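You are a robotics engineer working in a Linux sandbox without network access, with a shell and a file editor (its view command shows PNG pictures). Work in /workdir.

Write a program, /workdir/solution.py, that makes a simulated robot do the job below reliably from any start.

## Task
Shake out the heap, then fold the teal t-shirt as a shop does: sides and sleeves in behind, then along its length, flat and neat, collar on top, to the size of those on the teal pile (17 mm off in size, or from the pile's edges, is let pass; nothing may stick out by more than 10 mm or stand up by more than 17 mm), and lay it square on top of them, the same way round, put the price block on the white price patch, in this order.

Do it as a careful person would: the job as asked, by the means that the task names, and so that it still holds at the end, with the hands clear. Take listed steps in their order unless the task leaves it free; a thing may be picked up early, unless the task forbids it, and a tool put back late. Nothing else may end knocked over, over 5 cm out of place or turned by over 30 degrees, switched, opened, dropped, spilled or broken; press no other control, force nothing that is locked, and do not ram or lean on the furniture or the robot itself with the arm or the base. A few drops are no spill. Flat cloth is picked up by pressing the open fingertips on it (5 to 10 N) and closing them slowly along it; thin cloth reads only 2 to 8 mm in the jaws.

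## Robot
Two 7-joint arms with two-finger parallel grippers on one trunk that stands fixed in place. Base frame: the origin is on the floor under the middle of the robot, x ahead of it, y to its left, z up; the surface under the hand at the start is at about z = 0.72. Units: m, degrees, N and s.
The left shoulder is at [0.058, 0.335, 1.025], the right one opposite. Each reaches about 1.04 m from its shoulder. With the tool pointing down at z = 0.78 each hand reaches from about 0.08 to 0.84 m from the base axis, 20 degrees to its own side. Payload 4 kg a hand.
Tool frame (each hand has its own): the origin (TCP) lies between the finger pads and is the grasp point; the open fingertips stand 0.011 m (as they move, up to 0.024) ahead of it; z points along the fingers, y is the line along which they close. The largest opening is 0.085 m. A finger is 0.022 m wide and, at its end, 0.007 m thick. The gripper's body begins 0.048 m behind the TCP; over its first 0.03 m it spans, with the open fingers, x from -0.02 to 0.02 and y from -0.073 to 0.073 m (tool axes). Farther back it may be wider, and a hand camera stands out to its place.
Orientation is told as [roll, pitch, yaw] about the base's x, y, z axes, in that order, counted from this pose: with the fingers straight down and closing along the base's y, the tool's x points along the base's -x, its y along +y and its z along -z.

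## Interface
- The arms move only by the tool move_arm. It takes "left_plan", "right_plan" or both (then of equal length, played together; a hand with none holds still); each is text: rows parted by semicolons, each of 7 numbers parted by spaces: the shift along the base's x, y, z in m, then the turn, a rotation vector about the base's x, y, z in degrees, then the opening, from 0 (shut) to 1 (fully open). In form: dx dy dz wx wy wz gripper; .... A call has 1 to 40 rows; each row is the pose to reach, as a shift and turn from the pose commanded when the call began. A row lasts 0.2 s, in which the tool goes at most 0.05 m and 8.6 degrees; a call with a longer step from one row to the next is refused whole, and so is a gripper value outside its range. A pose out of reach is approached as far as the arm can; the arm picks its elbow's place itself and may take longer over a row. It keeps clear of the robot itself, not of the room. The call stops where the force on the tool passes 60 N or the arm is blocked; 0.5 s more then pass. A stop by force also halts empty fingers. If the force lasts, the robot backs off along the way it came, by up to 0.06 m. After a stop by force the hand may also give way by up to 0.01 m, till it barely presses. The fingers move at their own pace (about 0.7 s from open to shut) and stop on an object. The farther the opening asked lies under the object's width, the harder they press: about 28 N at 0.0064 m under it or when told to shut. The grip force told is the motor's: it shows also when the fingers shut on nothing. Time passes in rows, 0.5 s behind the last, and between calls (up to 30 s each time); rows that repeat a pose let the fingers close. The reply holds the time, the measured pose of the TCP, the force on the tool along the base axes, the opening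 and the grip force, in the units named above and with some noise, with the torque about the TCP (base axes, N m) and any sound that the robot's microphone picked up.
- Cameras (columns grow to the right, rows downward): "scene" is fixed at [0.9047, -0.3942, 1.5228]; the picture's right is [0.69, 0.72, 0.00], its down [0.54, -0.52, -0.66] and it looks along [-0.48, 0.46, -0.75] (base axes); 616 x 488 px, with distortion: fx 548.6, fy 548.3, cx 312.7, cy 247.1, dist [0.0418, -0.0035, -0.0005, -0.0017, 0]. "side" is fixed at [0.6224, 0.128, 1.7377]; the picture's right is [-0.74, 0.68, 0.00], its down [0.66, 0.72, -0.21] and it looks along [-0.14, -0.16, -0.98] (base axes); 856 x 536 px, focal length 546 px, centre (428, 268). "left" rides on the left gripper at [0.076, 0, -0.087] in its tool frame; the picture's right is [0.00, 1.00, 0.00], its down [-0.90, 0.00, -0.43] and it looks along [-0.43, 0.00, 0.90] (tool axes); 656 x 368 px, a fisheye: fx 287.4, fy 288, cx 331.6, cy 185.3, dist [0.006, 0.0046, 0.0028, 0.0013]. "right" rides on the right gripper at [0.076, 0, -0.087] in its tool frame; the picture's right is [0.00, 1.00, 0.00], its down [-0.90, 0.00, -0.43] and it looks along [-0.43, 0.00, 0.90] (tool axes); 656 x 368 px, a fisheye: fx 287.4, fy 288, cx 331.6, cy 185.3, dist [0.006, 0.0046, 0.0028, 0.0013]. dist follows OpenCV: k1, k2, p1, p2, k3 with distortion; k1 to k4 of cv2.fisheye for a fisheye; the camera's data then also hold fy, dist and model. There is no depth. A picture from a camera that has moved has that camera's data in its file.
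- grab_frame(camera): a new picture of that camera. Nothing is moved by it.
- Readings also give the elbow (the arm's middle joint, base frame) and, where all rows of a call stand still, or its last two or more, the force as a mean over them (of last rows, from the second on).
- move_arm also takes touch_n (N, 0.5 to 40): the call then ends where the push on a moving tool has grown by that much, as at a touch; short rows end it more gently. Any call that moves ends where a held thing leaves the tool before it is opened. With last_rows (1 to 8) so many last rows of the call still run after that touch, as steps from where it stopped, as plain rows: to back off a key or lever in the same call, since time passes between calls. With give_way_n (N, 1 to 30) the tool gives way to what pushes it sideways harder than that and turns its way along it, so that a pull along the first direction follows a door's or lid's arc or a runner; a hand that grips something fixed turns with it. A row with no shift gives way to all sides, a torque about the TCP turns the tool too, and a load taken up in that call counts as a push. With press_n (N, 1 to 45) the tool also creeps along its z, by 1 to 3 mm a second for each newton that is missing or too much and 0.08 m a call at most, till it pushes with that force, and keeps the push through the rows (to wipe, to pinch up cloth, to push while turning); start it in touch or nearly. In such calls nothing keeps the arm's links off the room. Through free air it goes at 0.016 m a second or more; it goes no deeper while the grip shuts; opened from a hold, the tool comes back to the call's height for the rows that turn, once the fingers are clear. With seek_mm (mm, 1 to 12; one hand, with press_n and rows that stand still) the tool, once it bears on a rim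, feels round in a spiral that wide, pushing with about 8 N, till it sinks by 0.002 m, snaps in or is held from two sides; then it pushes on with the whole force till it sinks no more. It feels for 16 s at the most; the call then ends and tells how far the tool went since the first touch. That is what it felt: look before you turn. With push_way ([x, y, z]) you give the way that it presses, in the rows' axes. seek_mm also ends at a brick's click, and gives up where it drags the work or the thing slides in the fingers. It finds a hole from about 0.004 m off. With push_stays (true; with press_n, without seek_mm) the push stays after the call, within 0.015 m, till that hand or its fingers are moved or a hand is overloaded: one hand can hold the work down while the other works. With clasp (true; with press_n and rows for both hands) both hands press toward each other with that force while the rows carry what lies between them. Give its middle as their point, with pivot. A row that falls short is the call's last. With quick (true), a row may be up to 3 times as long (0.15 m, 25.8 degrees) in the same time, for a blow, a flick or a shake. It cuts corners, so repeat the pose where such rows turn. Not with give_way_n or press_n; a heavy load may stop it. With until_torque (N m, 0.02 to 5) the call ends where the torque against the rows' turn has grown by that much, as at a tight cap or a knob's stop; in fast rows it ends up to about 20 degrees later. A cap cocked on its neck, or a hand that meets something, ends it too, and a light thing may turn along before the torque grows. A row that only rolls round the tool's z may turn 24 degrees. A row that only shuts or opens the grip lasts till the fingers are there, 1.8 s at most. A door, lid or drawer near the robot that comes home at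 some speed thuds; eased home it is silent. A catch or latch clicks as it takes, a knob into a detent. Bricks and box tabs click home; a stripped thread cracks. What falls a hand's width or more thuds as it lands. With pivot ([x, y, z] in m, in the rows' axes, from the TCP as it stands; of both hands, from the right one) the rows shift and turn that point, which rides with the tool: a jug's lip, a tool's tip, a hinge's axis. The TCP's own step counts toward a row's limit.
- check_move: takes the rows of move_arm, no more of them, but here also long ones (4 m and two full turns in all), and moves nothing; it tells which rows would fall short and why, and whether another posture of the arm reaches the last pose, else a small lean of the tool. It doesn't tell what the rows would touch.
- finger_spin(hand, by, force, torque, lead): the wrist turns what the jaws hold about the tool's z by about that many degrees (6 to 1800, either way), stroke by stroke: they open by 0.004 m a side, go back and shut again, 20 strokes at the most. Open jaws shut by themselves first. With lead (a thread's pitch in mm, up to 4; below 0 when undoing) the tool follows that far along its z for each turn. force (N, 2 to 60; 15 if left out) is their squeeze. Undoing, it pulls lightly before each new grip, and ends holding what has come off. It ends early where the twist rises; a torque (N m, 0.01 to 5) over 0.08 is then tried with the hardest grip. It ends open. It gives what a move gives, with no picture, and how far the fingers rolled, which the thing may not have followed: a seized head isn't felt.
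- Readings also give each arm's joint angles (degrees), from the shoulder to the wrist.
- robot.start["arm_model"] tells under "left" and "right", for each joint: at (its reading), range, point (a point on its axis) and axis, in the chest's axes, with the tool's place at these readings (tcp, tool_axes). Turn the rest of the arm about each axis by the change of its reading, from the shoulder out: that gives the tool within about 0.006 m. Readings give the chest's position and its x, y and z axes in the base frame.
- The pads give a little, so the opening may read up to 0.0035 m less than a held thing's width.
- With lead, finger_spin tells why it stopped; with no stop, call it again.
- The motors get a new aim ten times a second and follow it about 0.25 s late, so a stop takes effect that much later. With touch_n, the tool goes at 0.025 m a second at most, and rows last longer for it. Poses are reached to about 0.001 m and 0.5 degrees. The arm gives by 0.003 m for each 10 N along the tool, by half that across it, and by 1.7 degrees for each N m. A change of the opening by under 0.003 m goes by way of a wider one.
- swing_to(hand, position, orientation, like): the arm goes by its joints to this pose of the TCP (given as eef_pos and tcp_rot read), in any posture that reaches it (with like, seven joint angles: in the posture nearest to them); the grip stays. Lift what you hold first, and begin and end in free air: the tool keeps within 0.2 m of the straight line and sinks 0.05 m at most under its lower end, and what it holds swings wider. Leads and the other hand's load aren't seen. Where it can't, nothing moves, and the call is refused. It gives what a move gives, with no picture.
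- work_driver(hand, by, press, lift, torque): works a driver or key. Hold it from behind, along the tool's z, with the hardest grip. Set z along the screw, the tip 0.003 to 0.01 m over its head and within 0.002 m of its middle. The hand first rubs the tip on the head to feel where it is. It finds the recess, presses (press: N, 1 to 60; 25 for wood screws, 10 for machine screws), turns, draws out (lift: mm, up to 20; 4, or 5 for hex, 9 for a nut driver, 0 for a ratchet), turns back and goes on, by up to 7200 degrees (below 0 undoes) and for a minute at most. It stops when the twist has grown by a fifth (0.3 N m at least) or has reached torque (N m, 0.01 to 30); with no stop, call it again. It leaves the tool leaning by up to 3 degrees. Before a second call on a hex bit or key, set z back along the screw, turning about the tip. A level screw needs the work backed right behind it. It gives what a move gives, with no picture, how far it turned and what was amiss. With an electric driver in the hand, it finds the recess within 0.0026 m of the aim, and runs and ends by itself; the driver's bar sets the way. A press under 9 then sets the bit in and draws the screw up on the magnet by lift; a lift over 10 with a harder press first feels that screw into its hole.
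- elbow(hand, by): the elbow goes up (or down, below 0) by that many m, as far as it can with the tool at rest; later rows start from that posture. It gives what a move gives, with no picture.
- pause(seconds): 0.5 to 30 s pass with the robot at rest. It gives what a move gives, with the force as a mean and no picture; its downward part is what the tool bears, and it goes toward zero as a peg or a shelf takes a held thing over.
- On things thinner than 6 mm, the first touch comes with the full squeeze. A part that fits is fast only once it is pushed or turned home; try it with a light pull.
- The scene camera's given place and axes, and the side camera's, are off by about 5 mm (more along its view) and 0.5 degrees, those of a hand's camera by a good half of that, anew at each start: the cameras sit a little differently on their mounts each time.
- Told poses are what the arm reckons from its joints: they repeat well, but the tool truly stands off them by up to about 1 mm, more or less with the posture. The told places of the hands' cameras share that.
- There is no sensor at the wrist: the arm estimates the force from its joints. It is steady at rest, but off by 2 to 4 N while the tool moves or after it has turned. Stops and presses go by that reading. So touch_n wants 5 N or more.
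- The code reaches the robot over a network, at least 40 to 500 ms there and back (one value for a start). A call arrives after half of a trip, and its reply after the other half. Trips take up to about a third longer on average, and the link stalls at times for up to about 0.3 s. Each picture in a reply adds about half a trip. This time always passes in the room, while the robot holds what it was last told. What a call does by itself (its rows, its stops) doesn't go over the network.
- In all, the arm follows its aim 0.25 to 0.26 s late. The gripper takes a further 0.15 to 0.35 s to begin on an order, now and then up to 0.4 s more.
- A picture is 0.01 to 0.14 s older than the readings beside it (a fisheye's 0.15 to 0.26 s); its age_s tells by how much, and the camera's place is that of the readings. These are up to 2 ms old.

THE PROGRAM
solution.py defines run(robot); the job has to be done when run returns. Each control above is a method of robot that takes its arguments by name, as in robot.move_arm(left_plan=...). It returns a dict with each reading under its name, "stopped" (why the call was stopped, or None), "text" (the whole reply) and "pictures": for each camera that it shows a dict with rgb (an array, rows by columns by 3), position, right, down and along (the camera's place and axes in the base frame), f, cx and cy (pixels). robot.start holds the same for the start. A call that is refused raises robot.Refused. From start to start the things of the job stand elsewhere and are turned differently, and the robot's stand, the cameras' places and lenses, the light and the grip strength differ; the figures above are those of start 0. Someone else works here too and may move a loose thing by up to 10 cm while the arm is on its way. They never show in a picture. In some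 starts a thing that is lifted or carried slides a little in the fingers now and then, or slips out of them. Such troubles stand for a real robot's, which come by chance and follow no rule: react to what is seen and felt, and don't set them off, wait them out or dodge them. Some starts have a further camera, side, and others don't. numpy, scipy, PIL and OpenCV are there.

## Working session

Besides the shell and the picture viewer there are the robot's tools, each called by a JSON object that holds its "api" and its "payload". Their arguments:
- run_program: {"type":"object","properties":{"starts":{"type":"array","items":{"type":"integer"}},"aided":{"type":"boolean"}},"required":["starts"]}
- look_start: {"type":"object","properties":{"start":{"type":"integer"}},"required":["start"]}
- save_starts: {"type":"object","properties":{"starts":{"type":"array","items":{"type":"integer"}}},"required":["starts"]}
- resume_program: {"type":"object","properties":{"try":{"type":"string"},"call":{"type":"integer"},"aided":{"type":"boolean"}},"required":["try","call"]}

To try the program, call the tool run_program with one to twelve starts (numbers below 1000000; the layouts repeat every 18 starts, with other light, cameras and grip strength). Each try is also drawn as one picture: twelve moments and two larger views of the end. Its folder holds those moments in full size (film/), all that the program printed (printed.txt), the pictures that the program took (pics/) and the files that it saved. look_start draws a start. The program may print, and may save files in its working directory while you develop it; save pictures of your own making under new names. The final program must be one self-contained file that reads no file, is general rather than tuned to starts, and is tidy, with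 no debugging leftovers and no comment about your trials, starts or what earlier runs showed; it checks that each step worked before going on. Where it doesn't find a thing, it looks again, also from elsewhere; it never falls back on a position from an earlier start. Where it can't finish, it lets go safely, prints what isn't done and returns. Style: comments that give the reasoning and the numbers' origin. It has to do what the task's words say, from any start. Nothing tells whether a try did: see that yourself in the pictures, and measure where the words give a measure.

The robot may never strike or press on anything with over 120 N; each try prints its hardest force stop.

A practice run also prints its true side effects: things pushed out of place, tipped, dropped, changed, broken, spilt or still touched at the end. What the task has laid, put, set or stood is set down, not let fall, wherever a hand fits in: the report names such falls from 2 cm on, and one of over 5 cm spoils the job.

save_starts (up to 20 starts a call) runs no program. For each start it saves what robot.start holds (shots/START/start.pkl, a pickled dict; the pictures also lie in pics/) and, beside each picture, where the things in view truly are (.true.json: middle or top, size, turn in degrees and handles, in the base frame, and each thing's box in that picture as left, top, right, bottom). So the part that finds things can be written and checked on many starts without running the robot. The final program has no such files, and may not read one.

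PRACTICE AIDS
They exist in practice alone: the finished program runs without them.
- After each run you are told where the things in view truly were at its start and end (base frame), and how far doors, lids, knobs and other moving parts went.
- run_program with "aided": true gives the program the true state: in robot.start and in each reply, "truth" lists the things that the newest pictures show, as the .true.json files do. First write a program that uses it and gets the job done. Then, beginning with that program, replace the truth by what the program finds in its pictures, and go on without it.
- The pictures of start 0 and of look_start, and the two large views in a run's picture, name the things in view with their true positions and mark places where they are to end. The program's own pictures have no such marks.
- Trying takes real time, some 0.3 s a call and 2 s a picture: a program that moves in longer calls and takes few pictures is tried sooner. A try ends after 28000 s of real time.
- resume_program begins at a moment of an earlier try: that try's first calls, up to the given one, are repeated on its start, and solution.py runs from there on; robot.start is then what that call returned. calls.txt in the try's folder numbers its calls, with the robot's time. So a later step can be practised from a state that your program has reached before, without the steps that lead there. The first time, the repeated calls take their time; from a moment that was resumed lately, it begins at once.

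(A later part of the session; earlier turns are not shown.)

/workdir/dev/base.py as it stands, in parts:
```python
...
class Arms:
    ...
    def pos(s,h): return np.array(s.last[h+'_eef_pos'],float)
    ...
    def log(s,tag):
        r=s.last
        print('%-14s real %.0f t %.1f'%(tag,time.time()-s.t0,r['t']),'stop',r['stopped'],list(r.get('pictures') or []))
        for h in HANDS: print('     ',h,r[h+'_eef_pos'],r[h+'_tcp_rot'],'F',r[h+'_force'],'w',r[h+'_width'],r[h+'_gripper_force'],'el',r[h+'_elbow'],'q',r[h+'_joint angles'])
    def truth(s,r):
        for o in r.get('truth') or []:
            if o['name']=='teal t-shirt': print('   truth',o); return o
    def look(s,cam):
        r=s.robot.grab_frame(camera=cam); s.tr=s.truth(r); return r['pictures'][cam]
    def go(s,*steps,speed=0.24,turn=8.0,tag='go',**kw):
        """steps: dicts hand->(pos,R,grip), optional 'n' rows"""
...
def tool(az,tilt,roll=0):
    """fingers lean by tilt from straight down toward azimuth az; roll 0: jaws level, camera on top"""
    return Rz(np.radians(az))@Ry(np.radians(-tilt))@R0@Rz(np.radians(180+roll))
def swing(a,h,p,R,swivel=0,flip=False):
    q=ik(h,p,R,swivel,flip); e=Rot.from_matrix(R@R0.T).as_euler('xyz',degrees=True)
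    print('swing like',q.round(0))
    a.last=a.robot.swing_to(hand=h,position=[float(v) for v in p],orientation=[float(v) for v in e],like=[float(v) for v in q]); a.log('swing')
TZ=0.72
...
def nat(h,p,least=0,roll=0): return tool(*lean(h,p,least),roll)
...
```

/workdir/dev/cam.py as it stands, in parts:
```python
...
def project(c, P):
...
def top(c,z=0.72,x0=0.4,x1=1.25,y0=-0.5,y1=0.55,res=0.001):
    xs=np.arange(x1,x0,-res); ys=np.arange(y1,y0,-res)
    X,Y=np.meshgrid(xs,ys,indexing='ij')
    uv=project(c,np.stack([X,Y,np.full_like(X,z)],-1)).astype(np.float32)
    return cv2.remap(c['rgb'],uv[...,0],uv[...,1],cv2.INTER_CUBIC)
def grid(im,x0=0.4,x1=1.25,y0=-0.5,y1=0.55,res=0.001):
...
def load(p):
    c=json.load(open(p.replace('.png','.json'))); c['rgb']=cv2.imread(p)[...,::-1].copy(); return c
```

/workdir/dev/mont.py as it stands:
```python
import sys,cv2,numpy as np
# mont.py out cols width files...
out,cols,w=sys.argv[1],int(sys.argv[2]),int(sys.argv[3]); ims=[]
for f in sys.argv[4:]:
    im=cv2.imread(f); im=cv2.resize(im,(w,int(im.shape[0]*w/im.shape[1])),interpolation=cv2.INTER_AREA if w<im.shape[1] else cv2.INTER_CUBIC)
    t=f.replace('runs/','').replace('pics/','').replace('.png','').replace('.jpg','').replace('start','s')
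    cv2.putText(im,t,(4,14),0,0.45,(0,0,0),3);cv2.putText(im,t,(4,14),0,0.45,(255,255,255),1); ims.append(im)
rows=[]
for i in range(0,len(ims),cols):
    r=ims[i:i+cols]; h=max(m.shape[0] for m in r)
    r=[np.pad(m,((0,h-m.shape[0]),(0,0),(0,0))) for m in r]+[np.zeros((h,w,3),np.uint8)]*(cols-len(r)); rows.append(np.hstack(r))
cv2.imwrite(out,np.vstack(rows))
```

```bash
cd /workdir; ls -dt runs/*|head -4; R=$(ls -dt runs/*|head -1); cat $R/printed.txt | cut -c1-330; grep ^end runs/*/printed.txt
```

```text
runs/005_start2
runs/005_start13
runs/005_start11
runs/005_start3
   truth {'name': 'teal t-shirt', 'centre': [0.742, 0.123, 0.755], 'corners': [[0.741, 0.03, 0.727], [0.846, 0.114, 0.727], [0.736, 0.243, 0.731], [0.636, 0.153, 0.723]], 'top_z': 0.837, 'own_corners': [[0.735, 0.08, 0.721], [0.715, 0.13, 0.722], [0.733, 0.239, 0.721], [0.8, 0.084, 0.721]], 'lies_open': 0.18, 'neck': [0.743, 0.1
swing like [ 8. 16.  0. 92. -1. 47.  3.]
swing          real 10 t 9.1 stop None []
      left [0.5995, 0.2498, 1.0505] [-0.1, 24.7, 170.0] F [-0.4, 0.1, 1.2] w 0.0851 0.1 el [0.1772, 0.3199, 1.4292] q [7.6, 16.2, -0.3, 91.8, -1.0, 47.3, 2.6]
      right [0.4352, -0.1464, 1.0897] [-0.1, 0.0, 0.1] F [3.8, -0.6, 1.7] w 0.0851 0.0 el [0.19, -0.3409, 1.4251] q [-1.9, 18.5, -39.6, 80.5, 11.8, 85.1, 142.8]
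swing like [13. 17.  0. 90. -1. 47.  2.]
swing          real 20 t 17.4 stop None []
      left [0.5995, 0.2498, 1.0505] [-0.1, 24.7, 170.0] F [0.8, 1.9, 0.3] w 0.0851 0.1 el [0.1772, 0.3199, 1.4292] q [7.6, 16.2, -0.3, 91.8, -1.0, 47.3, 2.6]
      right [0.5998, -0.2, 1.0506] [0.2, 25.2, -164.8] F [-0.4, -0.5, 0.5] w 0.0851 0.1 el [0.1829, -0.3099, 1.427] q [11.9, 17.2, -1.6, 90.6, -0.2, 47.1, 2.0]
hover          real 29 t 20.1 stop None []
      left [0.7344, 0.2272, 0.7552] [0.1, 0.1, 171.4] F [0.4, 0.7, 3.1] w 0.0429 0.0 el [0.446, 0.275, 1.1829] q [8.9, 67.9, 1.4, 44.0, -1.5, 67.9, 0.7]
      right [0.6, -0.2001, 1.0503] [0.2, 25.1, -164.8] F [1.3, -2.5, -0.2] w 0.0851 0.0 el [0.1829, -0.3099, 1.427] q [11.8, 17.3, -1.6, 90.6, -0.2, 47.0, 2.0]
touch          real 53 t 21.9 stop stopped in row 1 (left hand): the force on the tool changed by as much as was asked; the commanded pose now lies on the row's line, as far along as the tool got []
      left [0.7351, 0.2268, 0.7505] [0.3, 0.2, 171.4] F [-0.9, 0.4, 0.5] w 0.0429 0.3 el [0.4471, 0.2749, 1.18] q [8.8, 68.3, 1.2, 44.1, -1.6, 67.4, 0.8]
      right [0.5998, -0.2002, 1.0503] [0.2, 25.1, -164.8] F [1.6, -2.5, -1.4] w 0.0851 0.1 el [0.1829, -0.3099, 1.427] q [11.8, 17.3, -1.6, 90.6, -0.2, 47.1, 2.0]
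t: 21.9
left_eef_pos: [0.7351, 0.2268, 0.7505]
left_tcp_rot: [0.3, 0.2, 171.4]
left_force: [-0.9, 0.4, 0.5]
left_moment: [-0.01, -0.06, -0.08]
left_width: 0.0429
left_gripper_force: 0.3
left_joint angles: [8.8, 68.3, 1.2, 44.1, -1.6, 67.4, 0.8]
left_elbow: [0.4471, 0.2749, 1.18]
right_eef_pos: [0.5998, -0.2002, 1.0503]
right_tcp_rot: [0.2, 25.1, -164.8]
right_force: [1.6, -2.5, -1.4]
right_moment: [0.5, 0.14, 0.26]
right_width: 0.0851
right_gripper_force: 0.1
right_joint angles: [11.8, 17.3, -1.6, 90.6, -0.2, 47.1, 2.0]
right_elbow: [0.1829, -0.3099, 1.427]
left joints allow a turn about the tool's z of: [190.0, -190.0]
chest position: [-0.0001, -0.0001, 1.0249]
chest axes: [[1.0, 0.0, 0.0001], [0.0, 1.0, 0.0], [-0.0001, 0.0, 1.0]]
stopped in row 1 (left hand): the force on the tool changed by as much as was asked; the commanded pose now lies on the row's line, as far along as the tool got
close          real 159 t 30.6 stop None []
      left [0.7361, 0.2253, 0.7495] [0.3, 0.8, 171.0] F [-1.6, -2.1, 7.0] w 0.0073 4.0 el [0.4469, 0.275, 1.182] q [8.9, 68.1, 1.1, 44.8, -1.5, 66.3, 1.1]
      right [0.5997, -0.2003, 1.0504] [0.2, 25.2, -164.8] F [1.3, -0.6, -0.9] w 0.0851 0.1 el [0.1829, -0.3099, 1.427] q [11.8, 17.3, -1.6, 90.6, -0.2, 47.1, 2.0]
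t: 30.6
left_eef_pos: [0.7361, 0.2253, 0.7495]
left_tcp_rot: [0.3, 0.8, 171.0]
left_force: [-1.6, -2.1, 7.0]
left_mean force: [-1.49, -2.32, 6.87]
left_moment: [0.18, 0.13, 0.04]
left_width: 0.0073
left_gripper_force: 4.0
left_joint angles: [8.9, 68.1, 1.1, 44.8, -1.5, 66.3, 1.1]
left_elbow: [0.4469, 0.275, 1.182]
right_eef_pos: [0.5997, -0.2003, 1.0504]
right_tcp_rot: [0.2, 25.2, -164.8]
right_force: [1.3, -0.6, -0.9]
right_mean force: [1.75, -1.41, -0.58]
right_moment: [0.19, 0.06, 0.09]
right_width: 0.0851
right_gripper_force: 0.1
right_joint angles: [11.8, 17.3, -1.6, 90.6, -0.2, 47.1, 2.0]
right_elbow: [0.1829, -0.3099, 1.427]
left joints allow a turn about the tool's z of: [190.0, -190.0]
chest position: [-0.0002, -0.0002, 1.0249]
chest axes: [[1.0, 0.0, 0.0003], [0.0, 1.0, 0.0001], [-0.0003, -0.0001, 1.0]]
   truth {'name': 'teal t-shirt', 'centre': [0.743, 0.128, 0.751], 'corners': [[0.741, 0.031, 0.727], [0.847, 0.112, 0.726], [0.706, 0.24, 0.723], [0.636, 0.152, 0.722]], 'top_z': 0.829, 'own_corners': [[0.735, 0.08, 0.721], [0.715, 0.13, 0.722], [0.733, 0.232, 0.722], [0.8, 0.084, 0.721]], 'lies_open': 0.18, 'neck': [0.748, 0.1
go             real 195 t 35.1 stop None []
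      left [0.7485, 0.1519, 1.3718] [0.1, 57.3, 166.0] F [0.4, 1.1, -2.2] w 0.004 19.9 el [0.2189, 0.295, 1.4128] q [14.2, 22.7, -0.7, 43.7, 0.9, 56.3, -0.8]
      right [0.4501, -0.1994, 1.1503] [0.3, 65.0, -145.0] F [-1.2, -0.5, 1.8] w 0.0851 0.1 el [-0.06, -0.3729, 1.426] q [17.3, -17.9, 19.7, 134.7, -80.9, 29.6, 102.7]
   truth {'name': 'teal t-shirt', 'centre': [0.777, 0.145, 1.112], 'corners': [[0.799, 0.061, 0.996], [0.833, 0.143, 1.033], [0.768, 0.24, 0.974], [0.683, 0.179, 1.123]], 'top_z': 1.38, 'own_corners': [[0.778, 0.192, 0.894], [0.816, 0.116, 1.042], [0.77, 0.148, 1.354], [0.753, 0.13, 0.934]], 'lies_open': 0.11, 'neck': [0.705, 0.
   truth {'name': 'teal t-shirt', 'centre': [0.782, 0.128, 1.112], 'corners': [[0.816, 0.036, 0.999], [0.839, 0.125, 1.035], [0.766, 0.206, 0.981], [0.688, 0.159, 1.118]], 'top_z': 1.379, 'own_corners': [[0.783, 0.155, 0.892], [0.825, 0.097, 1.046], [0.77, 0.148, 1.354], [0.768, 0.098, 0.935]], 'lies_open': 0.1, 'neck': [0.709, 
   truth {'name': 'teal t-shirt', 'centre': [0.776, 0.142, 1.112], 'corners': [[0.799, 0.054, 0.993], [0.831, 0.135, 1.033], [0.772, 0.232, 0.986], [0.684, 0.178, 1.123]], 'top_z': 1.379, 'own_corners': [[0.776, 0.184, 0.893], [0.813, 0.109, 1.042], [0.77, 0.148, 1.354], [0.754, 0.125, 0.934]], 'lies_open': 0.1, 'neck': [0.705, 
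go             real 247 t 42.2 stop None []
      left [0.7503, 0.3791, 0.8511] [0.2, 20.4, -176.2] F [-1.4, -1.5, -0.6] w 0.0035 19.4 el [0.3738, 0.3541, 1.3039] q [-3.4, 48.5, 2.0, 72.7, -3.1, 38.5, 2.8]
      right [0.6002, 0.0001, 1.1501] [-0.2, 29.8, -149.9] F [-0.9, -0.5, -2.3] w 0.0851 0.0 el [0.216, -0.266, 1.41] q [24.2, 23.8, -12.4, 65.3, 7.8, 61.7, -6.0]
   truth {'name': 'teal t-shirt', 'centre': [0.765, 0.188, 0.752], 'corners': [[0.744, 0.016, 0.738], [0.805, 0.026, 0.735], [0.775, 0.383, 0.842], [0.739, 0.39, 0.809]], 'top_z': 0.847, 'own_corners': [[0.773, 0.098, 0.721], [0.833, 0.185, 0.725], [0.758, 0.382, 0.822], [0.75, 0.033, 0.721]], 'lies_open': 0.27, 'neck': [0.713, 
   truth {'name': 'teal t-shirt', 'centre': [0.765, 0.188, 0.752], 'corners': [[0.744, 0.016, 0.738], [0.805, 0.026, 0.735], [0.775, 0.383, 0.841], [0.738, 0.39, 0.809]], 'top_z': 0.847, 'own_corners': [[0.773, 0.098, 0.721], [0.833, 0.185, 0.725], [0.757, 0.382, 0.822], [0.75, 0.033, 0.721]], 'lies_open': 0.27, 'neck': [0.713, 
end            real 259 t 42.2 stop None []
      left [0.7503, 0.3791, 0.8511] [0.2, 20.4, -176.2] F [-1.4, -1.5, -0.6] w 0.0035 19.4 el [0.3738, 0.3541, 1.3039] q [-3.4, 48.5, 2.0, 72.7, -3.1, 38.5, 2.8]
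      right [0.6002, 0.0001, 1.1501] [-0.2, 29.8, -149.9] F [-0.9, -0.5, -2.3] w 0.0851 0.0 el [0.216, -0.266, 1.41] q [24.2, 23.8, -12.4, 65.3, 7.8, 61.7, -6.0]
runs/003_start3/printed.txt:end            real 35 t 8.6 stop None []
runs/004_start3/printed.txt:end            real 114 t 30.4 stop None []
runs/005_start11/printed.txt:end            real 216 t 37.1 stop None []
runs/005_start13/printed.txt:end            real 246 t 42.5 stop None []
runs/005_start2/printed.txt:end            real 259 t 42.2 stop None []
runs/005_start3/printed.txt:end            real 197 t 36.8 stop None []
```

```bash
cd /workdir; ls runs/005_start2/pics/*.png; grep -A1 -E "^(touch|close|hover)" runs/005_start{3,11,13}/printed.txt | cut -c14-150; F=""; for s in 3 13 2 11; do P=($(ls runs/005_start$s/pics/*.png | grep -v 000_)); F="$F ${P[0]} ${P[1]} ${P[4]}"; done; python3 dev/mont.py pics/m.png 3 656 $F
```

```text
runs/005_start2/pics/000_left.png
runs/005_start2/pics/000_right.png
runs/005_start2/pics/000_scene.png
runs/005_start2/pics/000_side.png
runs/005_start2/pics/009_left.png
runs/005_start2/pics/011_right.png
runs/005_start2/pics/012_scene.png
runs/005_start2/pics/013_left.png
runs/005_start2/pics/016_right.png
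runs/005_start2/pics/017_side.png
t3/printed.txt:hover          real 27 t 19.6 stop None []
t3/printed.txt-      left [0.7826, 0.0607, 0.7587] [-0.1, 17.1, 159.5] F [1.0, 1.1, 0.5] w 0.0428 0.1 el [0.429, 0.1991, 1.179] q [20.4, 

t3/printed.txt:touch          real 49 t 21.4 stop stopped in row 1 (left hand): the force on the tool changed by as much as was asked; th
t3/printed.txt-      left [0.7836, 0.0605, 0.7488] [-0.2, 17.2, 159.5] F [-1.2, 0.0, 2.6] w 0.0432 0.4 el [0.4311, 0.1971, 1.173] q [20.5

t3/printed.txt:close          real 106 t 25.8 stop None []
t3/printed.txt-      left [0.7853, 0.0622, 0.7499] [-0.3, 17.7, 159.5] F [-0.9, 0.7, 7.1] w 0.0032 19.2 el [0.431, 0.198, 1.1752] q [20.4

t11/printed.txt:hover          real 27 t 19.1 stop None []
t11/printed.txt-      left [0.7467, 0.0474, 0.7576] [0.2, 10.8, 158.2] F [1.4, 1.0, -0.5] w 0.0423 0.2 el [0.4269, 0.1901, 1.1772] q [21.

t11/printed.txt:touch          real 43 t 20.5 stop stopped in row 1 (left hand): the force on the tool changed by as much as was asked; t
t11/printed.txt-      left [0.7479, 0.047, 0.7503] [0.0, 11.0, 157.7] F [0.3, -2.3, 1.4] w 0.0423 0.4 el [0.4279, 0.19, 1.1731] q [21.6, 

t11/printed.txt:close          real 129 t 27.3 stop None []
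t11/printed.txt-      left [0.7497, 0.0471, 0.7502] [0.0, 11.0, 157.9] F [0.3, 0.1, 7.9] w 0.0033 41.5 el [0.4289, 0.1899, 1.1711] q [21.

t13/printed.txt:hover          real 38 t 19.9 stop None []
t13/printed.txt-      left [0.6959, 0.215, 0.7571] [0.0, 0.0, 169.7] F [-0.1, -1.5, 0.0] w 0.0428 0.1 el [0.4272, 0.2668, 1.2211] q [10.5

t13/printed.txt:touch          real 59 t 21.8 stop stopped in row 1 (left hand): the force on the tool changed by as much as was asked; t
t13/printed.txt-      left [0.6961, 0.2154, 0.7456] [0.2, 0.1, 169.7] F [0.5, -0.2, 0.6] w 0.0432 0.1 el [0.4301, 0.268, 1.2149] q [10.4,

t13/printed.txt:close          real 146 t 30.1 stop None []
t13/printed.txt-      left [0.6969, 0.2125, 0.7472] [0.2, 0.5, 169.5] F [-1.0, -3.1, 7.1] w 0.0068 3.3 el [0.4292, 0.267, 1.2171] q [10.6
```

View /workdir/pics/m.png

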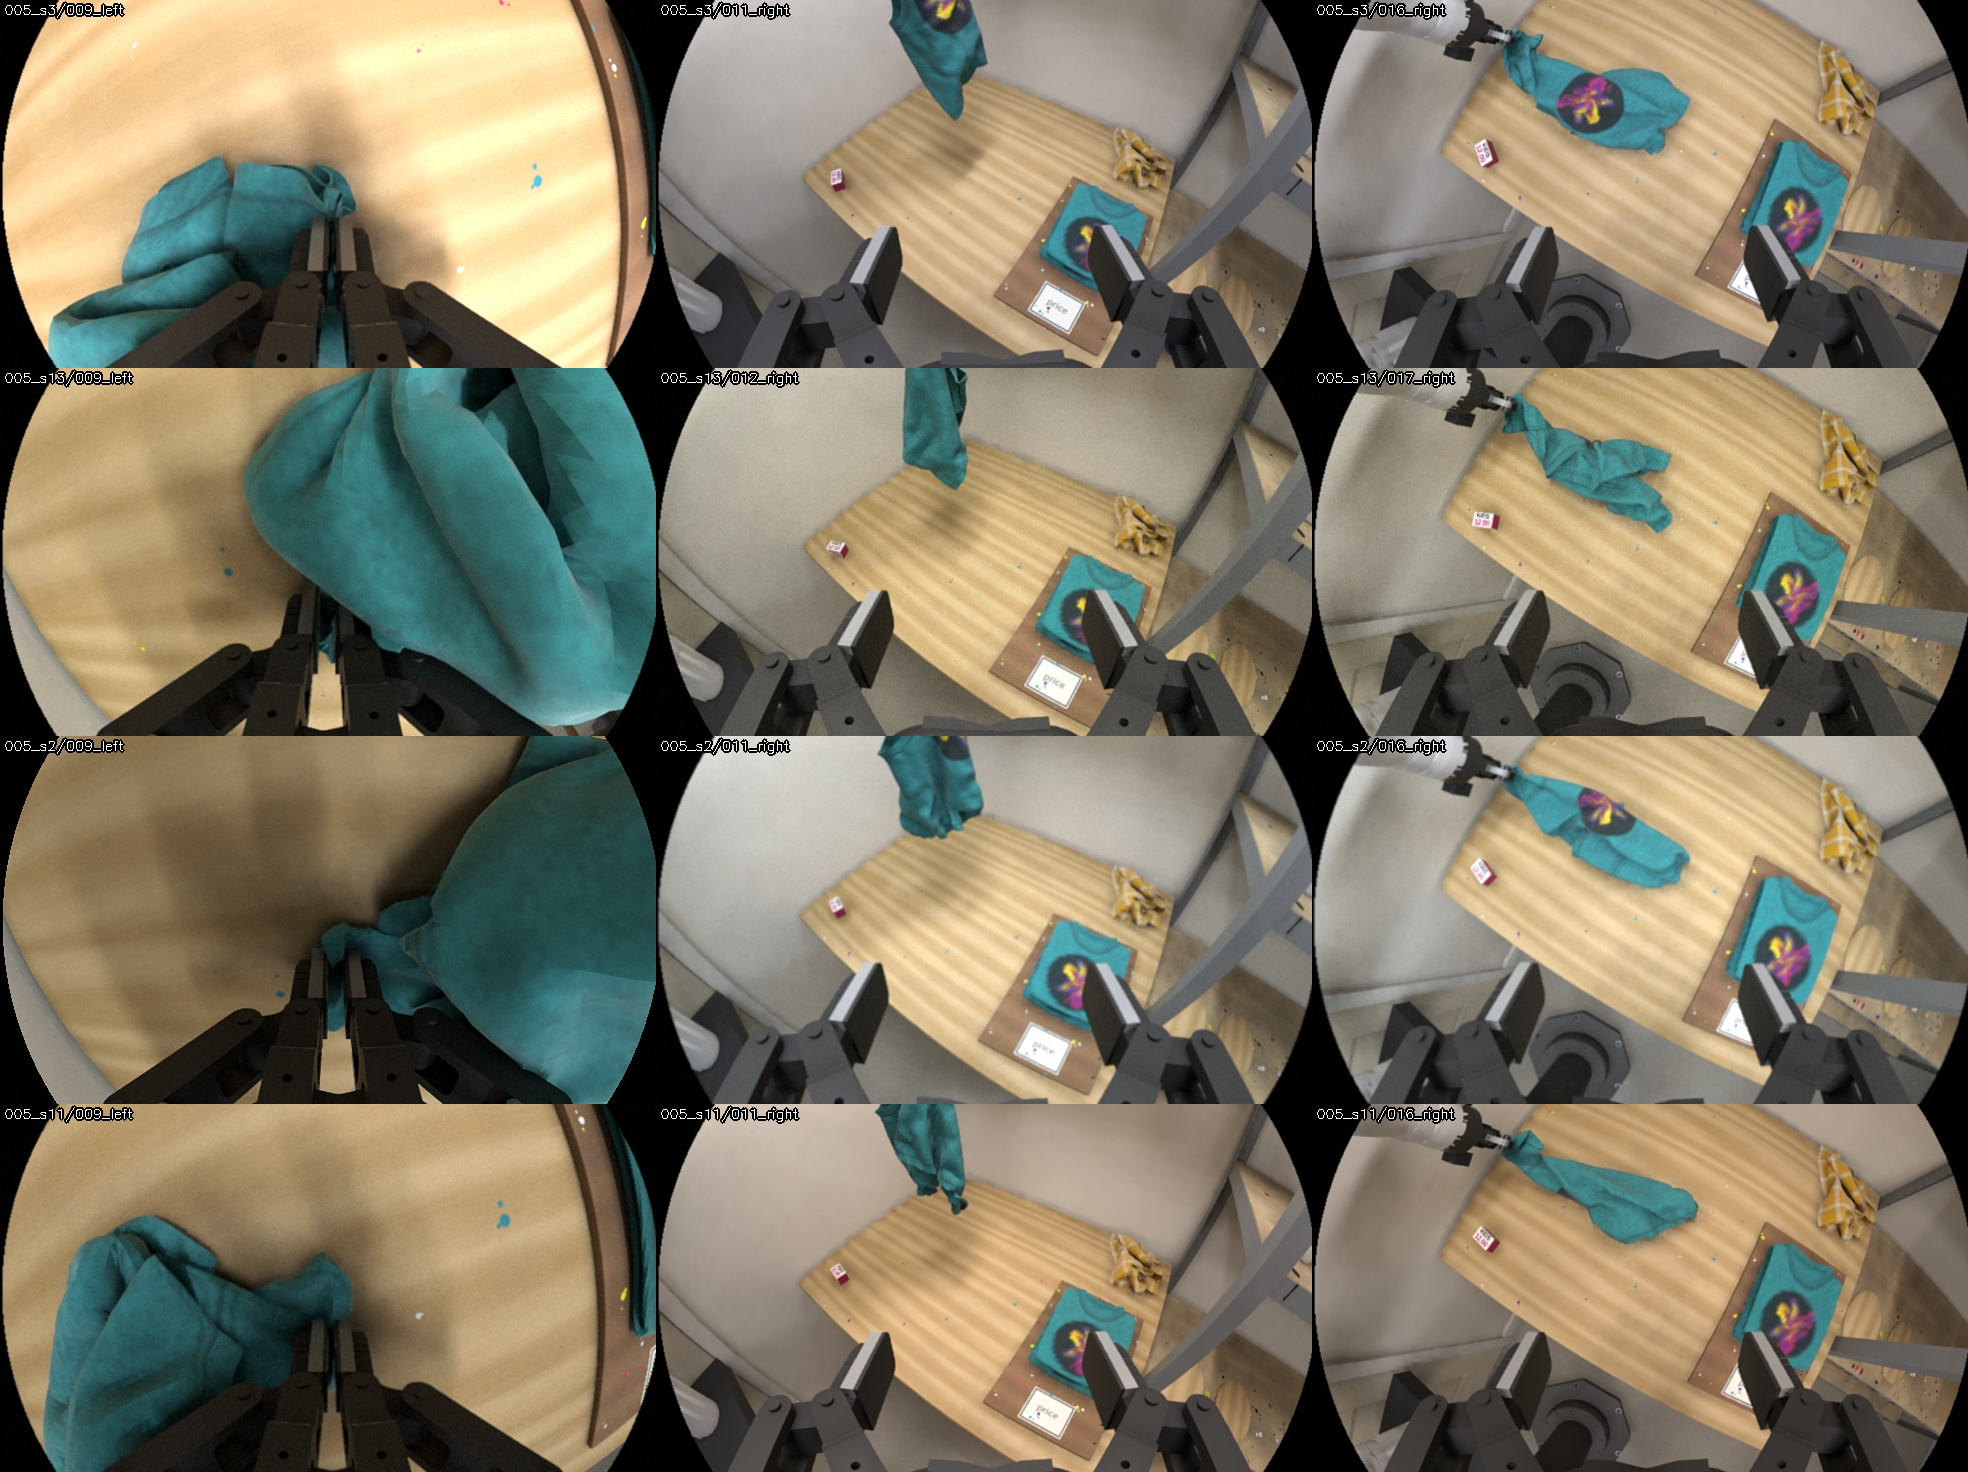

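```bash
cd /workdir; cat > dev/kin.py <<'E'
import sys; sys.path.insert(0,'/workdir/dev')
from base import *
AM=pickle.load(open('/workdir/shots/0/start.pkl','rb'))['arm_model']
def fk(h,q):
    m=AM[h]; R=np.eye(3); t=np.zeros(3); P=[];A=[]
    for i in range(7):
        p=np.array(m['point'][i]); ax=np.array(m['axis'][i]); ax/=np.linalg.norm(ax)
        P.append(R@p+t+[0,0,1.025]); A.append(R@ax)
        Ri=Rot.from_rotvec(ax*np.radians(q[i]-m['at'][i])).as_matrix(); t=t+R@(p-Ri@p); R=R@Ri
    return R@m['tcp']+t+[0,0,1.025], R@np.array(m['tool_axes']).T, np.array(P), np.array(A)
def solve(h,q,p,R,lam=0.02,w=0.3):
    q=np.array(q,float)
    for it in range(100):
        pp,RR,P,A=fk(h,q); e=np.r_[p-pp,w*Rot.from_matrix(R@RR.T).as_rotvec()]
        if np.abs(e).max()<2e-4: break
        J=np.vstack([np.cross(A,pp-P).T,w*A.T]); q+=np.degrees(J.T@np.linalg.solve(J@J.T+lam**2*np.eye(6),e))
    return q
def follow(h,q,p,R,n=20):
    p0,R1,_,_=fk(h,q); w=Rot.from_matrix(R@R1.T).as_rotvec(); Q=[]
    for a in np.linspace(0,1,n+1)[1:]:
        q=solve(h,q,p0*(1-a)+np.array(p)*a,Rot.from_rotvec(w*a).as_matrix()@R1); Q.append(q)
    return np.array(Q)
if __name__=='__main__':
    q=[12.2, 17.4, -1.0, 90.3, -0.6, 47.4, 2.1]
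    print(follow('right',q,[0.5,-0.2,1.05],tool(50,95))[-1].round(1),[-69.9, 99.4, -93.9, 139.5, -8.7, -19.3, 104.3])
    Q=follow('right',q,[0.45,-0.2,1.15],tool(35,65))[-1];print(Q.round(1),[17.3, -17.9, 19.7, 134.7, -80.9, 29.6, 102.7])
    print(follow('right',Q,[0.6,0,1.15],tool(30,30))[-1].round(1),[24.2, 23.8, -12.4, 65.3, 7.8, 61.7, -6.0])
    print(follow('left',[8.1, 16.2, 0.7, 92.0, -1.9, 47.0, 3.4],[0.7,0.15,0.95],tool(-10,25))[-1].round(1),[18.6, 36.3, 2.7, 78.5, 2.3, 40.5, -8.3])
E
python3 dev/kin.py
python3 -c "
import sys; sys.path.insert(0,'dev')
from cam import *
from scipy.optimize import least_squares
# room corner line from two pictures
a=load('runs/004_start3/pics/012_right.png'); b=load('runs/004_start3/pics/013_side.png')
for P in ([1.2,0.5,0.9],[1.2,0.5,1.2],[1.23,0.53,1.2]): print(project(a,P),project(b,P)*656/856+[656,368])
"
```

```text
[ -44.8   46.9  -28.5  140.5 -107.    76.4  189.1] [-69.9, 99.4, -93.9, 139.5, -8.7, -19.3, 104.3]
[  7.6 -16.6  13.5 134.4 -81.9  34.3 103.9] [17.3, -17.9, 19.7, 134.7, -80.9, 29.6, 102.7]
[ 20.4  24.3 -19.3  65.5  12.3  61.7  -9. ] [24.2, 23.8, -12.4, 65.3, 7.8, 61.7, -6.0]
[18.6 36.4  2.9 78.7  1.7 40.1 -7.7] [18.6, 36.3, 2.7, 78.5, 2.3, 40.5, -8.3]
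[354.99735384 140.51208554] [1257.54776562  390.2420734 ]
[355.83441701  61.26032623] [1379.09562382  272.13533949]
[355.91986176  62.08440516] [1391.37696176  258.7361225 ]
```

```bash
cd /workdir; python3 -c "
import sys; sys.path.insert(0,'dev')
from cam import *
import pickle
o=[]
for s in (1,3):
    d=pickle.load(open(f'shots/{s}/start.pkl','rb'))
    k=dict(x0=-0.5,x1=0.8,y0=0.0,y1=0.9,res=0.002)
    o.append(grid(top(d['pictures']['side'],z=0,**k),**k))
cv2.imwrite('pics/top.png',np.hstack(o)[...,::-1])
"
```

```text
(no output)
```

View /workdir/pics/top.png

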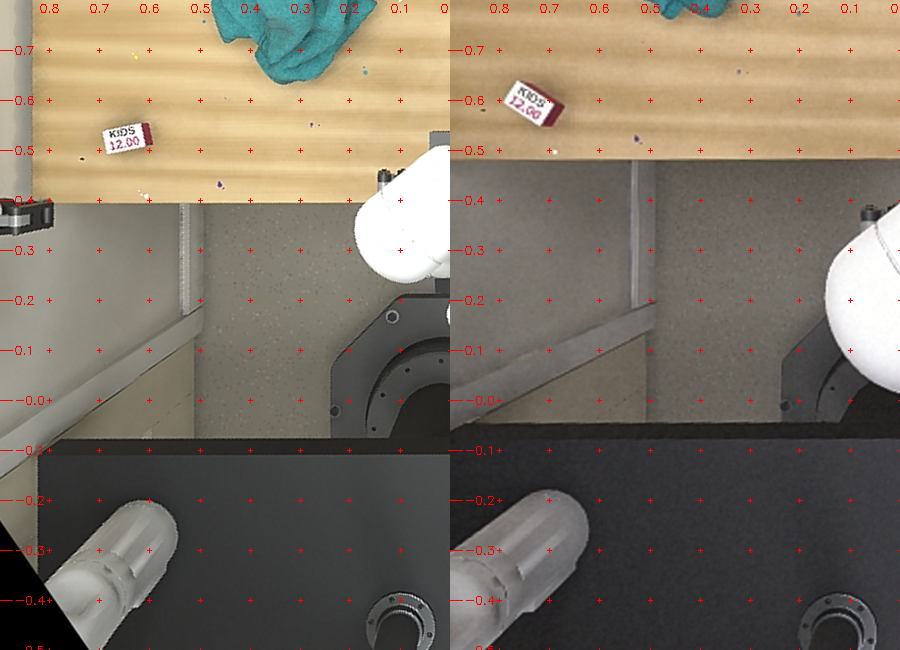

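```bash
cd /workdir; cat >> dev/base.py <<'E'
import builtins
def print(*a):
    if __name__=='base': return builtins.print(*a)
    with open('log.txt','a') as f: builtins.print(*a,file=f)
def at(h,p,least=0,g=None,roll=0): return (np.array(p,float),nat(h,p,least,roll),g)
E
cat dev/base.py > solution.py; cat >> solution.py <<'E'
def run(robot):
    a=Arms(robot); T=a.truth(robot.start)
    swing(a,'left',[0.6,0.25,1.05],nat('left',[0.6,0.25,1.05],25))
    swing(a,'right',[0.6,-0.1,1.05],nat('right',[0.6,-0.1,1.05],25))
    c=np.array(T['centre']); k=max((2,3),key=lambda k:np.linalg.norm(T['own_corners'][k]-c)); s=np.array(T['own_corners'][k])
    d=(c-s)[:2]; d/=np.linalg.norm(d); xy=s[:2]+0.008*d
    R=nat('left',[*xy,0.74]); p=np.array([*xy,TZ])-0.024*R[:,2]+[0,0,0.011*abs(R[2,0])]
    a.go({'left':(p+[0,0,0.1],R,0.4)},{'left':(p+[0,0,0.02],R,0.4)},{'left':(p,R,0.4),'n':3},{'left':(p+[0,0,0.001],R,0),'n':6},{'n':2})
    P=[0.75,0.12,1.42]
    a.go({'left':(a.pos('left')+[0,0,0.1],None,None)},{'left':at('left',P,45),'right':at('right',[0.58,0.0,1.0],90,0.6)})
    a.robot.pause(seconds=1.5)
    a.look('right'); s=np.array(a.tr['own_corners'][5-k])+[0,0,0.012]
    R=nat('right',s,90)
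    a.go({'right':(s-0.07*R[:,2],R,0.6)})
    a.look('right'); s=np.array(a.tr['own_corners'][5-k])+[0,0,0.012]
    a.go({'right':(s-0.003*R[:,2],R,0.6),'n':4},{'right':(None,None,0)},{'n':2})
    a.look('right')
    a.go({'left':at('left',[0.8,0.28,1.25],70),'right':at('right',[0.8,0.0,1.2],70)},{'left':at('left',[0.85,0.33,1.2],60),'right':at('right',[0.85,-0.06,1.2],60)})
    a.look('side'); a.look('scene')
    def both(x,z,t): return {'left':at('left',[x,0.33,z],t),'right':at('right',[x,-0.06,z],t)}
    a.go(both(0.95,1.12,60),both(0.93,1.06,60),both(0.66,0.78,30),both(0.62,0.755,30))
    a.go({'left':(None,None,0.5),'right':(None,None,0.5),'n':3},both(0.6,0.85,30),{'left':at('left',[0.6,0.25,1.1],25,1),'right':at('right',[0.6,0.0,1.1],25,1)})
    a.look('left');a.look('right');a.look('side')
    a.log('end')
E
```

```text
(no output)
```

{"api": "run_program", "payload": {"starts": [3,13,2,11,0,1,6,8], "aided": true}}

```text
start 3: the program crashed; ended at 24 s after 3 calls; force stops 0; side effects: mk tee is still touched; picture: runs/006_start3/film.png
truly, at the start (base frame, m): teal t-shirt middle [0.745, 0.146, 0.752], its own corners (two of the hem, then the upper outer ends) [[0.666, 0.142, 0.721], [0.738, 0.151, 0.721], [0.794, 0.048, 0.721], [0.69, 0.223, 0.721]], the middle of its top edge [0.829, 0.124, 0.725], 20% lying open; price block middle [0.546, 0.348, 0.735], turned -123.0 degrees; white price patch top [0.595, -0.251, 0.729], turned -90.0 degrees
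truly, at the end (base frame, m): teal t-shirt middle [0.745, 0.145, 0.751], its own corners (two of the hem, then the upper outer ends) [[0.666, 0.142, 0.721], [0.739, 0.15, 0.721], [0.802, 0.054, 0.721], [0.69, 0.223, 0.721]], the middle of its top edge [0.829, 0.124, 0.725], 20% lying open; price block middle [0.546, 0.348, 0.735], turned -123.0 degrees; white price patch top [0.595, -0.251, 0.729], turned -90.0 degrees; folded teal t-shirt middle [0.776, -0.25, 0.739], turned -91.0 degrees; folded teal t-shirt middle [0.778, -0.253, 0.76], turned -89.0 degrees; market board middle [0.73, -0.251, 0.724], turned -90.0 degrees; yellow tea towel middle [1.069, -0.273, 0.743], its own corners [[1.049, -0.239, 0.721], [1.015, -0.359, 0.726], [1.049, -0.353, 0.768], [1.193, -0.171, 0.72]], 22% lying open
Traceback (most recent call last):
  File "solution.py", line 109, in run
    a.go({'left':(a.pos('left')+[0,0,0.1],None,None)},{'left':at('left',P,45),'right':at('right',[0.58,0.0,1.0],90,0.6)})
                                                                                      ~~^^^^^^^^^^^^^^^^^^^^^^^^^^^^^^^
  File "solution.py", line 99, in at
    def at(h,p,least=0,g=None,roll=0): return (np.array(p,float),nat(h,p,least,roll),g)
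                                                                 ~~~^^^^^^^^^^^^^^^^
  File "solution.py", line 86, in nat
    def nat(h,p,least=0,roll=0): return tool(*lean(h,p,least),roll)
                                              ~~~~^^^^^^^^^^^
  File "solution.py", line 85, in lean
    return az,t
              ^
UnboundLocalError: cannot access local variable 't' where it is not associated with a value

start 13: the program crashed; ended at 23 s after 3 calls; force stops 0; side effects: mk tee is still touched; picture: runs/006_start13/film.png
truly, at the start (base frame, m): teal t-shirt middle [0.739, 0.127, 0.752], its own corners (two of the hem, then the upper outer ends) [[0.818, 0.132, 0.721], [0.746, 0.123, 0.721], [0.69, 0.226, 0.721], [0.794, 0.051, 0.721]], the middle of its top edge [0.655, 0.15, 0.725], 20% lying open; price block middle [0.543, 0.35, 0.735], turned -68.0 degrees; white price patch top [0.581, -0.253, 0.729], turned -88.0 degrees; market board middle [0.716, -0.249, 0.724], turned -88.0 degrees; folded teal t-shirt middle [0.764, -0.25, 0.76], turned -87.0 degrees
truly, at the end (base frame, m): teal t-shirt middle [0.738, 0.132, 0.75], its own corners (two of the hem, then the upper outer ends) [[0.818, 0.132, 0.721], [0.745, 0.125, 0.721], [0.687, 0.218, 0.726], [0.794, 0.051, 0.721]], the middle of its top edge [0.654, 0.15, 0.725], 20% lying open; price block middle [0.543, 0.35, 0.735], turned -68.0 degrees; white price patch top [0.581, -0.253, 0.729], turned -88.0 degrees; folded teal t-shirt middle [0.764, -0.25, 0.76], turned -87.0 degrees; market board middle [0.716, -0.249, 0.724], turned -88.0 degrees; folded teal t-shirt middle [0.764, -0.246, 0.739], turned -90.0 degrees
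Traceback (most recent call last):
  File "solution.py", line 109, in run
    a.go({'left':(a.pos('left')+[0,0,0.1],None,None)},{'left':at('left',P,45),'right':at('right',[0.58,0.0,1.0],90,0.6)})
                                                                                      ~~^^^^^^^^^^^^^^^^^^^^^^^^^^^^^^^
  File "solution.py", line 99, in at
    def at(h,p,least=0,g=None,roll=0): return (np.array(p,float),nat(h,p,least,roll),g)
                                                                 ~~~^^^^^^^^^^^^^^^^
  File "solution.py", line 86, in nat
    def nat(h,p,least=0,roll=0): return tool(*lean(h,p,least),roll)
                                              ~~~~^^^^^^^^^^^
  File "solution.py", line 85, in lean
    return az,t
              ^
UnboundLocalError: cannot access local variable 't' where it is not associated with a value

start 2: the program crashed; ended at 29 s after 3 calls; force stops 0; side effects: mk tee is still touched; picture: runs/006_start2/film.png
truly, at the start (base frame, m): teal t-shirt middle [0.742, 0.123, 0.755], its own corners (two of the hem, then the upper outer ends) [[0.735, 0.08, 0.721], [0.715, 0.13, 0.722], [0.733, 0.239, 0.721], [0.8, 0.084, 0.721]], the middle of its top edge [0.743, 0.153, 0.777], 18% lying open; price block middle [0.573, 0.375, 0.735], turned -108.0 degrees; white price patch top [0.582, -0.236, 0.729], turned -85.0 degrees
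truly, at the end (base frame, m): teal t-shirt middle [0.743, 0.126, 0.752], its own corners (two of the hem, then the upper outer ends) [[0.735, 0.08, 0.721], [0.715, 0.13, 0.722], [0.729, 0.233, 0.723], [0.8, 0.084, 0.721]], the middle of its top edge [0.747, 0.161, 0.769], 18% lying open; price block middle [0.573, 0.375, 0.735], turned -108.0 degrees; white price patch top [0.582, -0.236, 0.729], turned -85.0 degrees; folded teal t-shirt middle [0.765, -0.224, 0.76], turned -84.0 degrees; market board middle [0.717, -0.225, 0.724], turned -85.0 degrees; folded teal t-shirt middle [0.765, -0.218, 0.739], turned -87.0 degrees
Traceback (most recent call last):
  File "solution.py", line 109, in run
    a.go({'left':(a.pos('left')+[0,0,0.1],None,None)},{'left':at('left',P,45),'right':at('right',[0.58,0.0,1.0],90,0.6)})
                                                                                      ~~^^^^^^^^^^^^^^^^^^^^^^^^^^^^^^^
  File "solution.py", line 99, in at
    def at(h,p,least=0,g=None,roll=0): return (np.array(p,float),nat(h,p,least,roll),g)
                                                                 ~~~^^^^^^^^^^^^^^^^
  File "solution.py", line 86, in nat
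    def nat(h,p,least=0,roll=0): return tool(*lean(h,p,least),roll)
                                              ~~~~^^^^^^^^^^^
  File "solution.py", line 85, in lean
    return az,t
              ^
UnboundLocalError: cannot access local variable 't' where it is not associated with a value

start 11: the program crashed; ended at 28 s after 3 calls; force stops 0; side effects: mk tee is still touched; picture: runs/006_start11/film.png
truly, at the start (base frame, m): teal t-shirt middle [0.742, 0.15, 0.755], its own corners (two of the hem, then the upper outer ends) [[0.749, 0.193, 0.721], [0.769, 0.143, 0.722], [0.752, 0.034, 0.721], [0.684, 0.189, 0.721]], the middle of its top edge [0.741, 0.12, 0.777], 18% lying open; price block middle [0.58, 0.37, 0.735], turned -100.0 degrees; white price patch top [0.59, -0.242, 0.729], turned -88.0 degrees; market board middle [0.725, -0.238, 0.724], turned -88.0 degrees
truly, at the end (base frame, m): teal t-shirt middle [0.741, 0.146, 0.752], its own corners (two of the hem, then the upper outer ends) [[0.749, 0.193, 0.721], [0.769, 0.143, 0.722], [0.751, 0.039, 0.722], [0.684, 0.189, 0.721]], the middle of its top edge [0.737, 0.111, 0.767], 18% lying open; price block middle [0.58, 0.37, 0.735], turned -100.0 degrees; white price patch top [0.59, -0.242, 0.729], turned -88.0 degrees; folded teal t-shirt middle [0.773, -0.235, 0.739], turned -90.0 degrees; market board middle [0.725, -0.238, 0.724], turned -88.0 degrees; folded teal t-shirt middle [0.773, -0.239, 0.76], turned -87.0 degrees
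Traceback (most recent call last):
  File "solution.py", line 109, in run
    a.go({'left':(a.pos('left')+[0,0,0.1],None,None)},{'left':at('left',P,45),'right':at('right',[0.58,0.0,1.0],90,0.6)})
                                                                                      ~~^^^^^^^^^^^^^^^^^^^^^^^^^^^^^^^
  File "solution.py", line 99, in at
    def at(h,p,least=0,g=None,roll=0): return (np.array(p,float),nat(h,p,least,roll),g)
                                                                 ~~~^^^^^^^^^^^^^^^^
  File "solution.py", line 86, in nat
    def nat(h,p,least=0,roll=0): return tool(*lean(h,p,least),roll)
                                              ~~~~^^^^^^^^^^^
  File "solution.py", line 85, in lean
    return az,t
              ^
UnboundLocalError: cannot access local variable 't' where it is not associated with a value

start 0: the program crashed; ended at 23 s after 3 calls; force stops 0; side effects: mk tee is still touched; picture: runs/006_start0/film.png
truly, at the start (base frame, m): teal t-shirt middle [0.745, 0.146, 0.752], its own corners (two of the hem, then the upper outer ends) [[0.666, 0.141, 0.721], [0.738, 0.151, 0.721], [0.794, 0.048, 0.721], [0.69, 0.223, 0.721]], the middle of its top edge [0.829, 0.124, 0.725], 20% lying open; price block middle [0.563, 0.337, 0.735], turned -105.0 degrees; white price patch top [0.568, -0.25, 0.729], turned -90.0 degrees; market board middle [0.703, -0.251, 0.724], turned -90.0 degrees; folded teal t-shirt middle [0.751, -0.254, 0.76], turned -89.0 degrees; folded teal t-shirt middle [0.749, -0.251, 0.739], turned -92.0 degrees
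truly, at the end (base frame, m): teal t-shirt middle [0.746, 0.144, 0.75], its own corners (two of the hem, then the upper outer ends) [[0.666, 0.141, 0.721], [0.739, 0.15, 0.721], [0.8, 0.056, 0.72], [0.69, 0.223, 0.721]], the middle of its top edge [0.829, 0.124, 0.725], 20% lying open; price block middle [0.563, 0.337, 0.735], turned -105.0 degrees; white price patch top [0.568, -0.25, 0.729], turned -90.0 degrees; folded teal t-shirt middle [0.749, -0.251, 0.739], turned -92.0 degrees; folded teal t-shirt middle [0.751, -0.254, 0.76], turned -89.0 degrees; market board middle [0.703, -0.251, 0.724], turned -90.0 degrees; yellow tea towel middle [1.068, -0.274, 0.743], its own corners [[1.048, -0.239, 0.721], [1.015, -0.359, 0.726], [1.049, -0.353, 0.768], [1.193, -0.172, 0.72]], 22% lying open
Traceback (most recent call last):
  File "solution.py", line 109, in run
    a.go({'left':(a.pos('left')+[0,0,0.1],None,None)},{'left':at('left',P,45),'right':at('right',[0.58,0.0,1.0],90,0.6)})
                                                                                      ~~^^^^^^^^^^^^^^^^^^^^^^^^^^^^^^^
  File "solution.py", line 99, in at
    def at(h,p,least=0,g=None,roll=0): return (np.array(p,float),nat(h,p,least,roll),g)
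                                                                 ~~~^^^^^^^^^^^^^^^^
  File "solution.py", line 86, in nat
    def nat(h,p,least=0,roll=0): return tool(*lean(h,p,least),roll)
                                              ~~~~^^^^^^^^^^^
  File "solution.py", line 85, in lean
    return az,t
              ^
UnboundLocalError: cannot access local variable 't' where it is not associated with a value

start 1: the program crashed; ended at 27 s after 3 calls; force stops 0; side effects: mk tee is still touched; picture: runs/006_start1/film.png
truly, at the start (base frame, m): teal t-shirt middle [0.742, 0.123, 0.755], its own corners (two of the hem, then the upper outer ends) [[0.735, 0.08, 0.721], [0.715, 0.13, 0.722], [0.733, 0.239, 0.721], [0.8, 0.084, 0.721]], the middle of its top edge [0.743, 0.153, 0.777], 18% lying open; price block middle [0.568, 0.35, 0.735], turned -78.0 degrees; white price patch top [0.571, -0.207, 0.729], turned -96.0 degrees; market board middle [0.706, -0.221, 0.724], turned -96.0 degrees; folded teal t-shirt middle [0.753, -0.229, 0.76], turned -95.0 degrees; folded teal t-shirt middle [0.751, -0.231, 0.739], turned -98.0 degrees
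truly, at the end (base frame, m): teal t-shirt middle [0.744, 0.127, 0.752], its own corners (two of the hem, then the upper outer ends) [[0.735, 0.08, 0.721], [0.715, 0.13, 0.722], [0.727, 0.234, 0.723], [0.8, 0.084, 0.721]], the middle of its top edge [0.749, 0.164, 0.768], 18% lying open; price block middle [0.568, 0.35, 0.735], turned -78.0 degrees; white price patch top [0.571, -0.207, 0.729], turned -96.0 degrees; folded teal t-shirt middle [0.753, -0.229, 0.76], turned -95.0 degrees; market board middle [0.706, -0.221, 0.724], turned -96.0 degrees; folded teal t-shirt middle [0.751, -0.231, 0.739], turned -98.0 degrees
Traceback (most recent call last):
  File "solution.py", line 109, in run
    a.go({'left':(a.pos('left')+[0,0,0.1],None,None)},{'left':at('left',P,45),'right':at('right',[0.58,0.0,1.0],90,0.6)})
                                                                                      ~~^^^^^^^^^^^^^^^^^^^^^^^^^^^^^^^
  File "solution.py", line 99, in at
    def at(h,p,least=0,g=None,roll=0): return (np.array(p,float),nat(h,p,least,roll),g)
                                                                 ~~~^^^^^^^^^^^^^^^^
  File "solution.py", line 86, in nat
    def nat(h,p,least=0,roll=0): return tool(*lean(h,p,least),roll)
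                                              ~~~~^^^^^^^^^^^
  File "solution.py", line 85, in lean
    return az,t
              ^
UnboundLocalError: cannot access local variable 't' where it is not associated with a value

start 6: the program crashed; ended at 29 s after 3 calls; force stops 0; side effects: mk tee is still touched; picture: runs/006_start6/film.png
truly, at the start (base frame, m): teal t-shirt middle [0.742, 0.15, 0.755], its own corners (two of the hem, then the upper outer ends) [[0.749, 0.193, 0.721], [0.769, 0.143, 0.722], [0.752, 0.034, 0.721], [0.684, 0.189, 0.721]], the middle of its top edge [0.741, 0.12, 0.777], 18% lying open; price block middle [0.571, 0.395, 0.735], turned -76.0 degrees; white price patch top [0.586, -0.215, 0.729], turned -97.0 degrees
truly, at the end (base frame, m): teal t-shirt middle [0.741, 0.145, 0.752], its own corners (two of the hem, then the upper outer ends) [[0.749, 0.193, 0.721], [0.769, 0.143, 0.722], [0.75, 0.039, 0.722], [0.684, 0.189, 0.721]], the middle of its top edge [0.736, 0.112, 0.767], 19% lying open; price block middle [0.571, 0.395, 0.735], turned -76.0 degrees; white price patch top [0.586, -0.215, 0.729], turned -97.0 degrees; market board middle [0.72, -0.231, 0.724], turned -97.0 degrees; folded teal t-shirt middle [0.765, -0.241, 0.739], turned -98.0 degrees; folded teal t-shirt middle [0.767, -0.239, 0.76], turned -95.0 degrees
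Traceback (most recent call last):
  File "solution.py", line 109, in run
    a.go({'left':(a.pos('left')+[0,0,0.1],None,None)},{'left':at('left',P,45),'right':at('right',[0.58,0.0,1.0],90,0.6)})
                                                                                      ~~^^^^^^^^^^^^^^^^^^^^^^^^^^^^^^^
  File "solution.py", line 99, in at
    def at(h,p,least=0,g=None,roll=0): return (np.array(p,float),nat(h,p,least,roll),g)
                                                                 ~~~^^^^^^^^^^^^^^^^
  File "solution.py", line 86, in nat
    def nat(h,p,least=0,roll=0): return tool(*lean(h,p,least),roll)
                                              ~~~~^^^^^^^^^^^
  File "solution.py", line 85, in lean
    return az,t
              ^
UnboundLocalError: cannot access local variable 't' where it is not associated with a value

start 8: the program crashed; ended at 28 s after 3 calls; force stops 0; side effects: mk tee is still touched; picture: runs/006_start8/film.png
truly, at the start (base frame, m): teal t-shirt middle [0.742, 0.15, 0.755], its own corners (two of the hem, then the upper outer ends) [[0.749, 0.193, 0.721], [0.769, 0.143, 0.722], [0.752, 0.034, 0.721], [0.684, 0.189, 0.721]], the middle of its top edge [0.741, 0.12, 0.777], 18% lying open; price block middle [0.535, 0.355, 0.735], turned -96.0 degrees; white price patch top [0.597, -0.228, 0.729], turned -94.0 degrees; market board middle [0.732, -0.237, 0.724], turned -94.0 degrees; folded teal t-shirt middle [0.78, -0.243, 0.76], turned -92.0 degrees; folded teal t-shirt middle [0.778, -0.242, 0.739], turned -95.0 degrees
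truly, at the end (base frame, m): teal t-shirt middle [0.741, 0.146, 0.752], its own corners (two of the hem, then the upper outer ends) [[0.749, 0.193, 0.721], [0.769, 0.143, 0.722], [0.753, 0.039, 0.723], [0.684, 0.189, 0.721]], the middle of its top edge [0.737, 0.111, 0.768], 18% lying open; price block middle [0.535, 0.355, 0.735], turned -96.0 degrees; white price patch top [0.597, -0.228, 0.729], turned -94.0 degrees; market board middle [0.732, -0.237, 0.724], turned -94.0 degrees; folded teal t-shirt middle [0.778, -0.242, 0.739], turned -95.0 degrees; folded teal t-shirt middle [0.78, -0.243, 0.76], turned -92.0 degrees
Traceback (most recent call last):
  File "solution.py", line 109, in run
    a.go({'left':(a.pos('left')+[0,0,0.1],None,None)},{'left':at('left',P,45),'right':at('right',[0.58,0.0,1.0],90,0.6)})
                                                                                      ~~^^^^^^^^^^^^^^^^^^^^^^^^^^^^^^^
  File "solution.py", line 99, in at
    def at(h,p,least=0,g=None,roll=0): return (np.array(p,float),nat(h,p,least,roll),g)
                                                                 ~~~^^^^^^^^^^^^^^^^
  File "solution.py", line 86, in nat
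    def nat(h,p,least=0,roll=0): return tool(*lean(h,p,least),roll)
                                              ~~~~^^^^^^^^^^^
  File "solution.py", line 85, in lean
    return az,t
              ^
UnboundLocalError: cannot access local variable 't' where it is not associated with a value
```

```bash
cd /workdir; ls runs/006_start3; grep ^end runs/006*/log.txt
```

```text
calls.txt
film
film.png
log.txt
pics
printed.txt
solution.py
```

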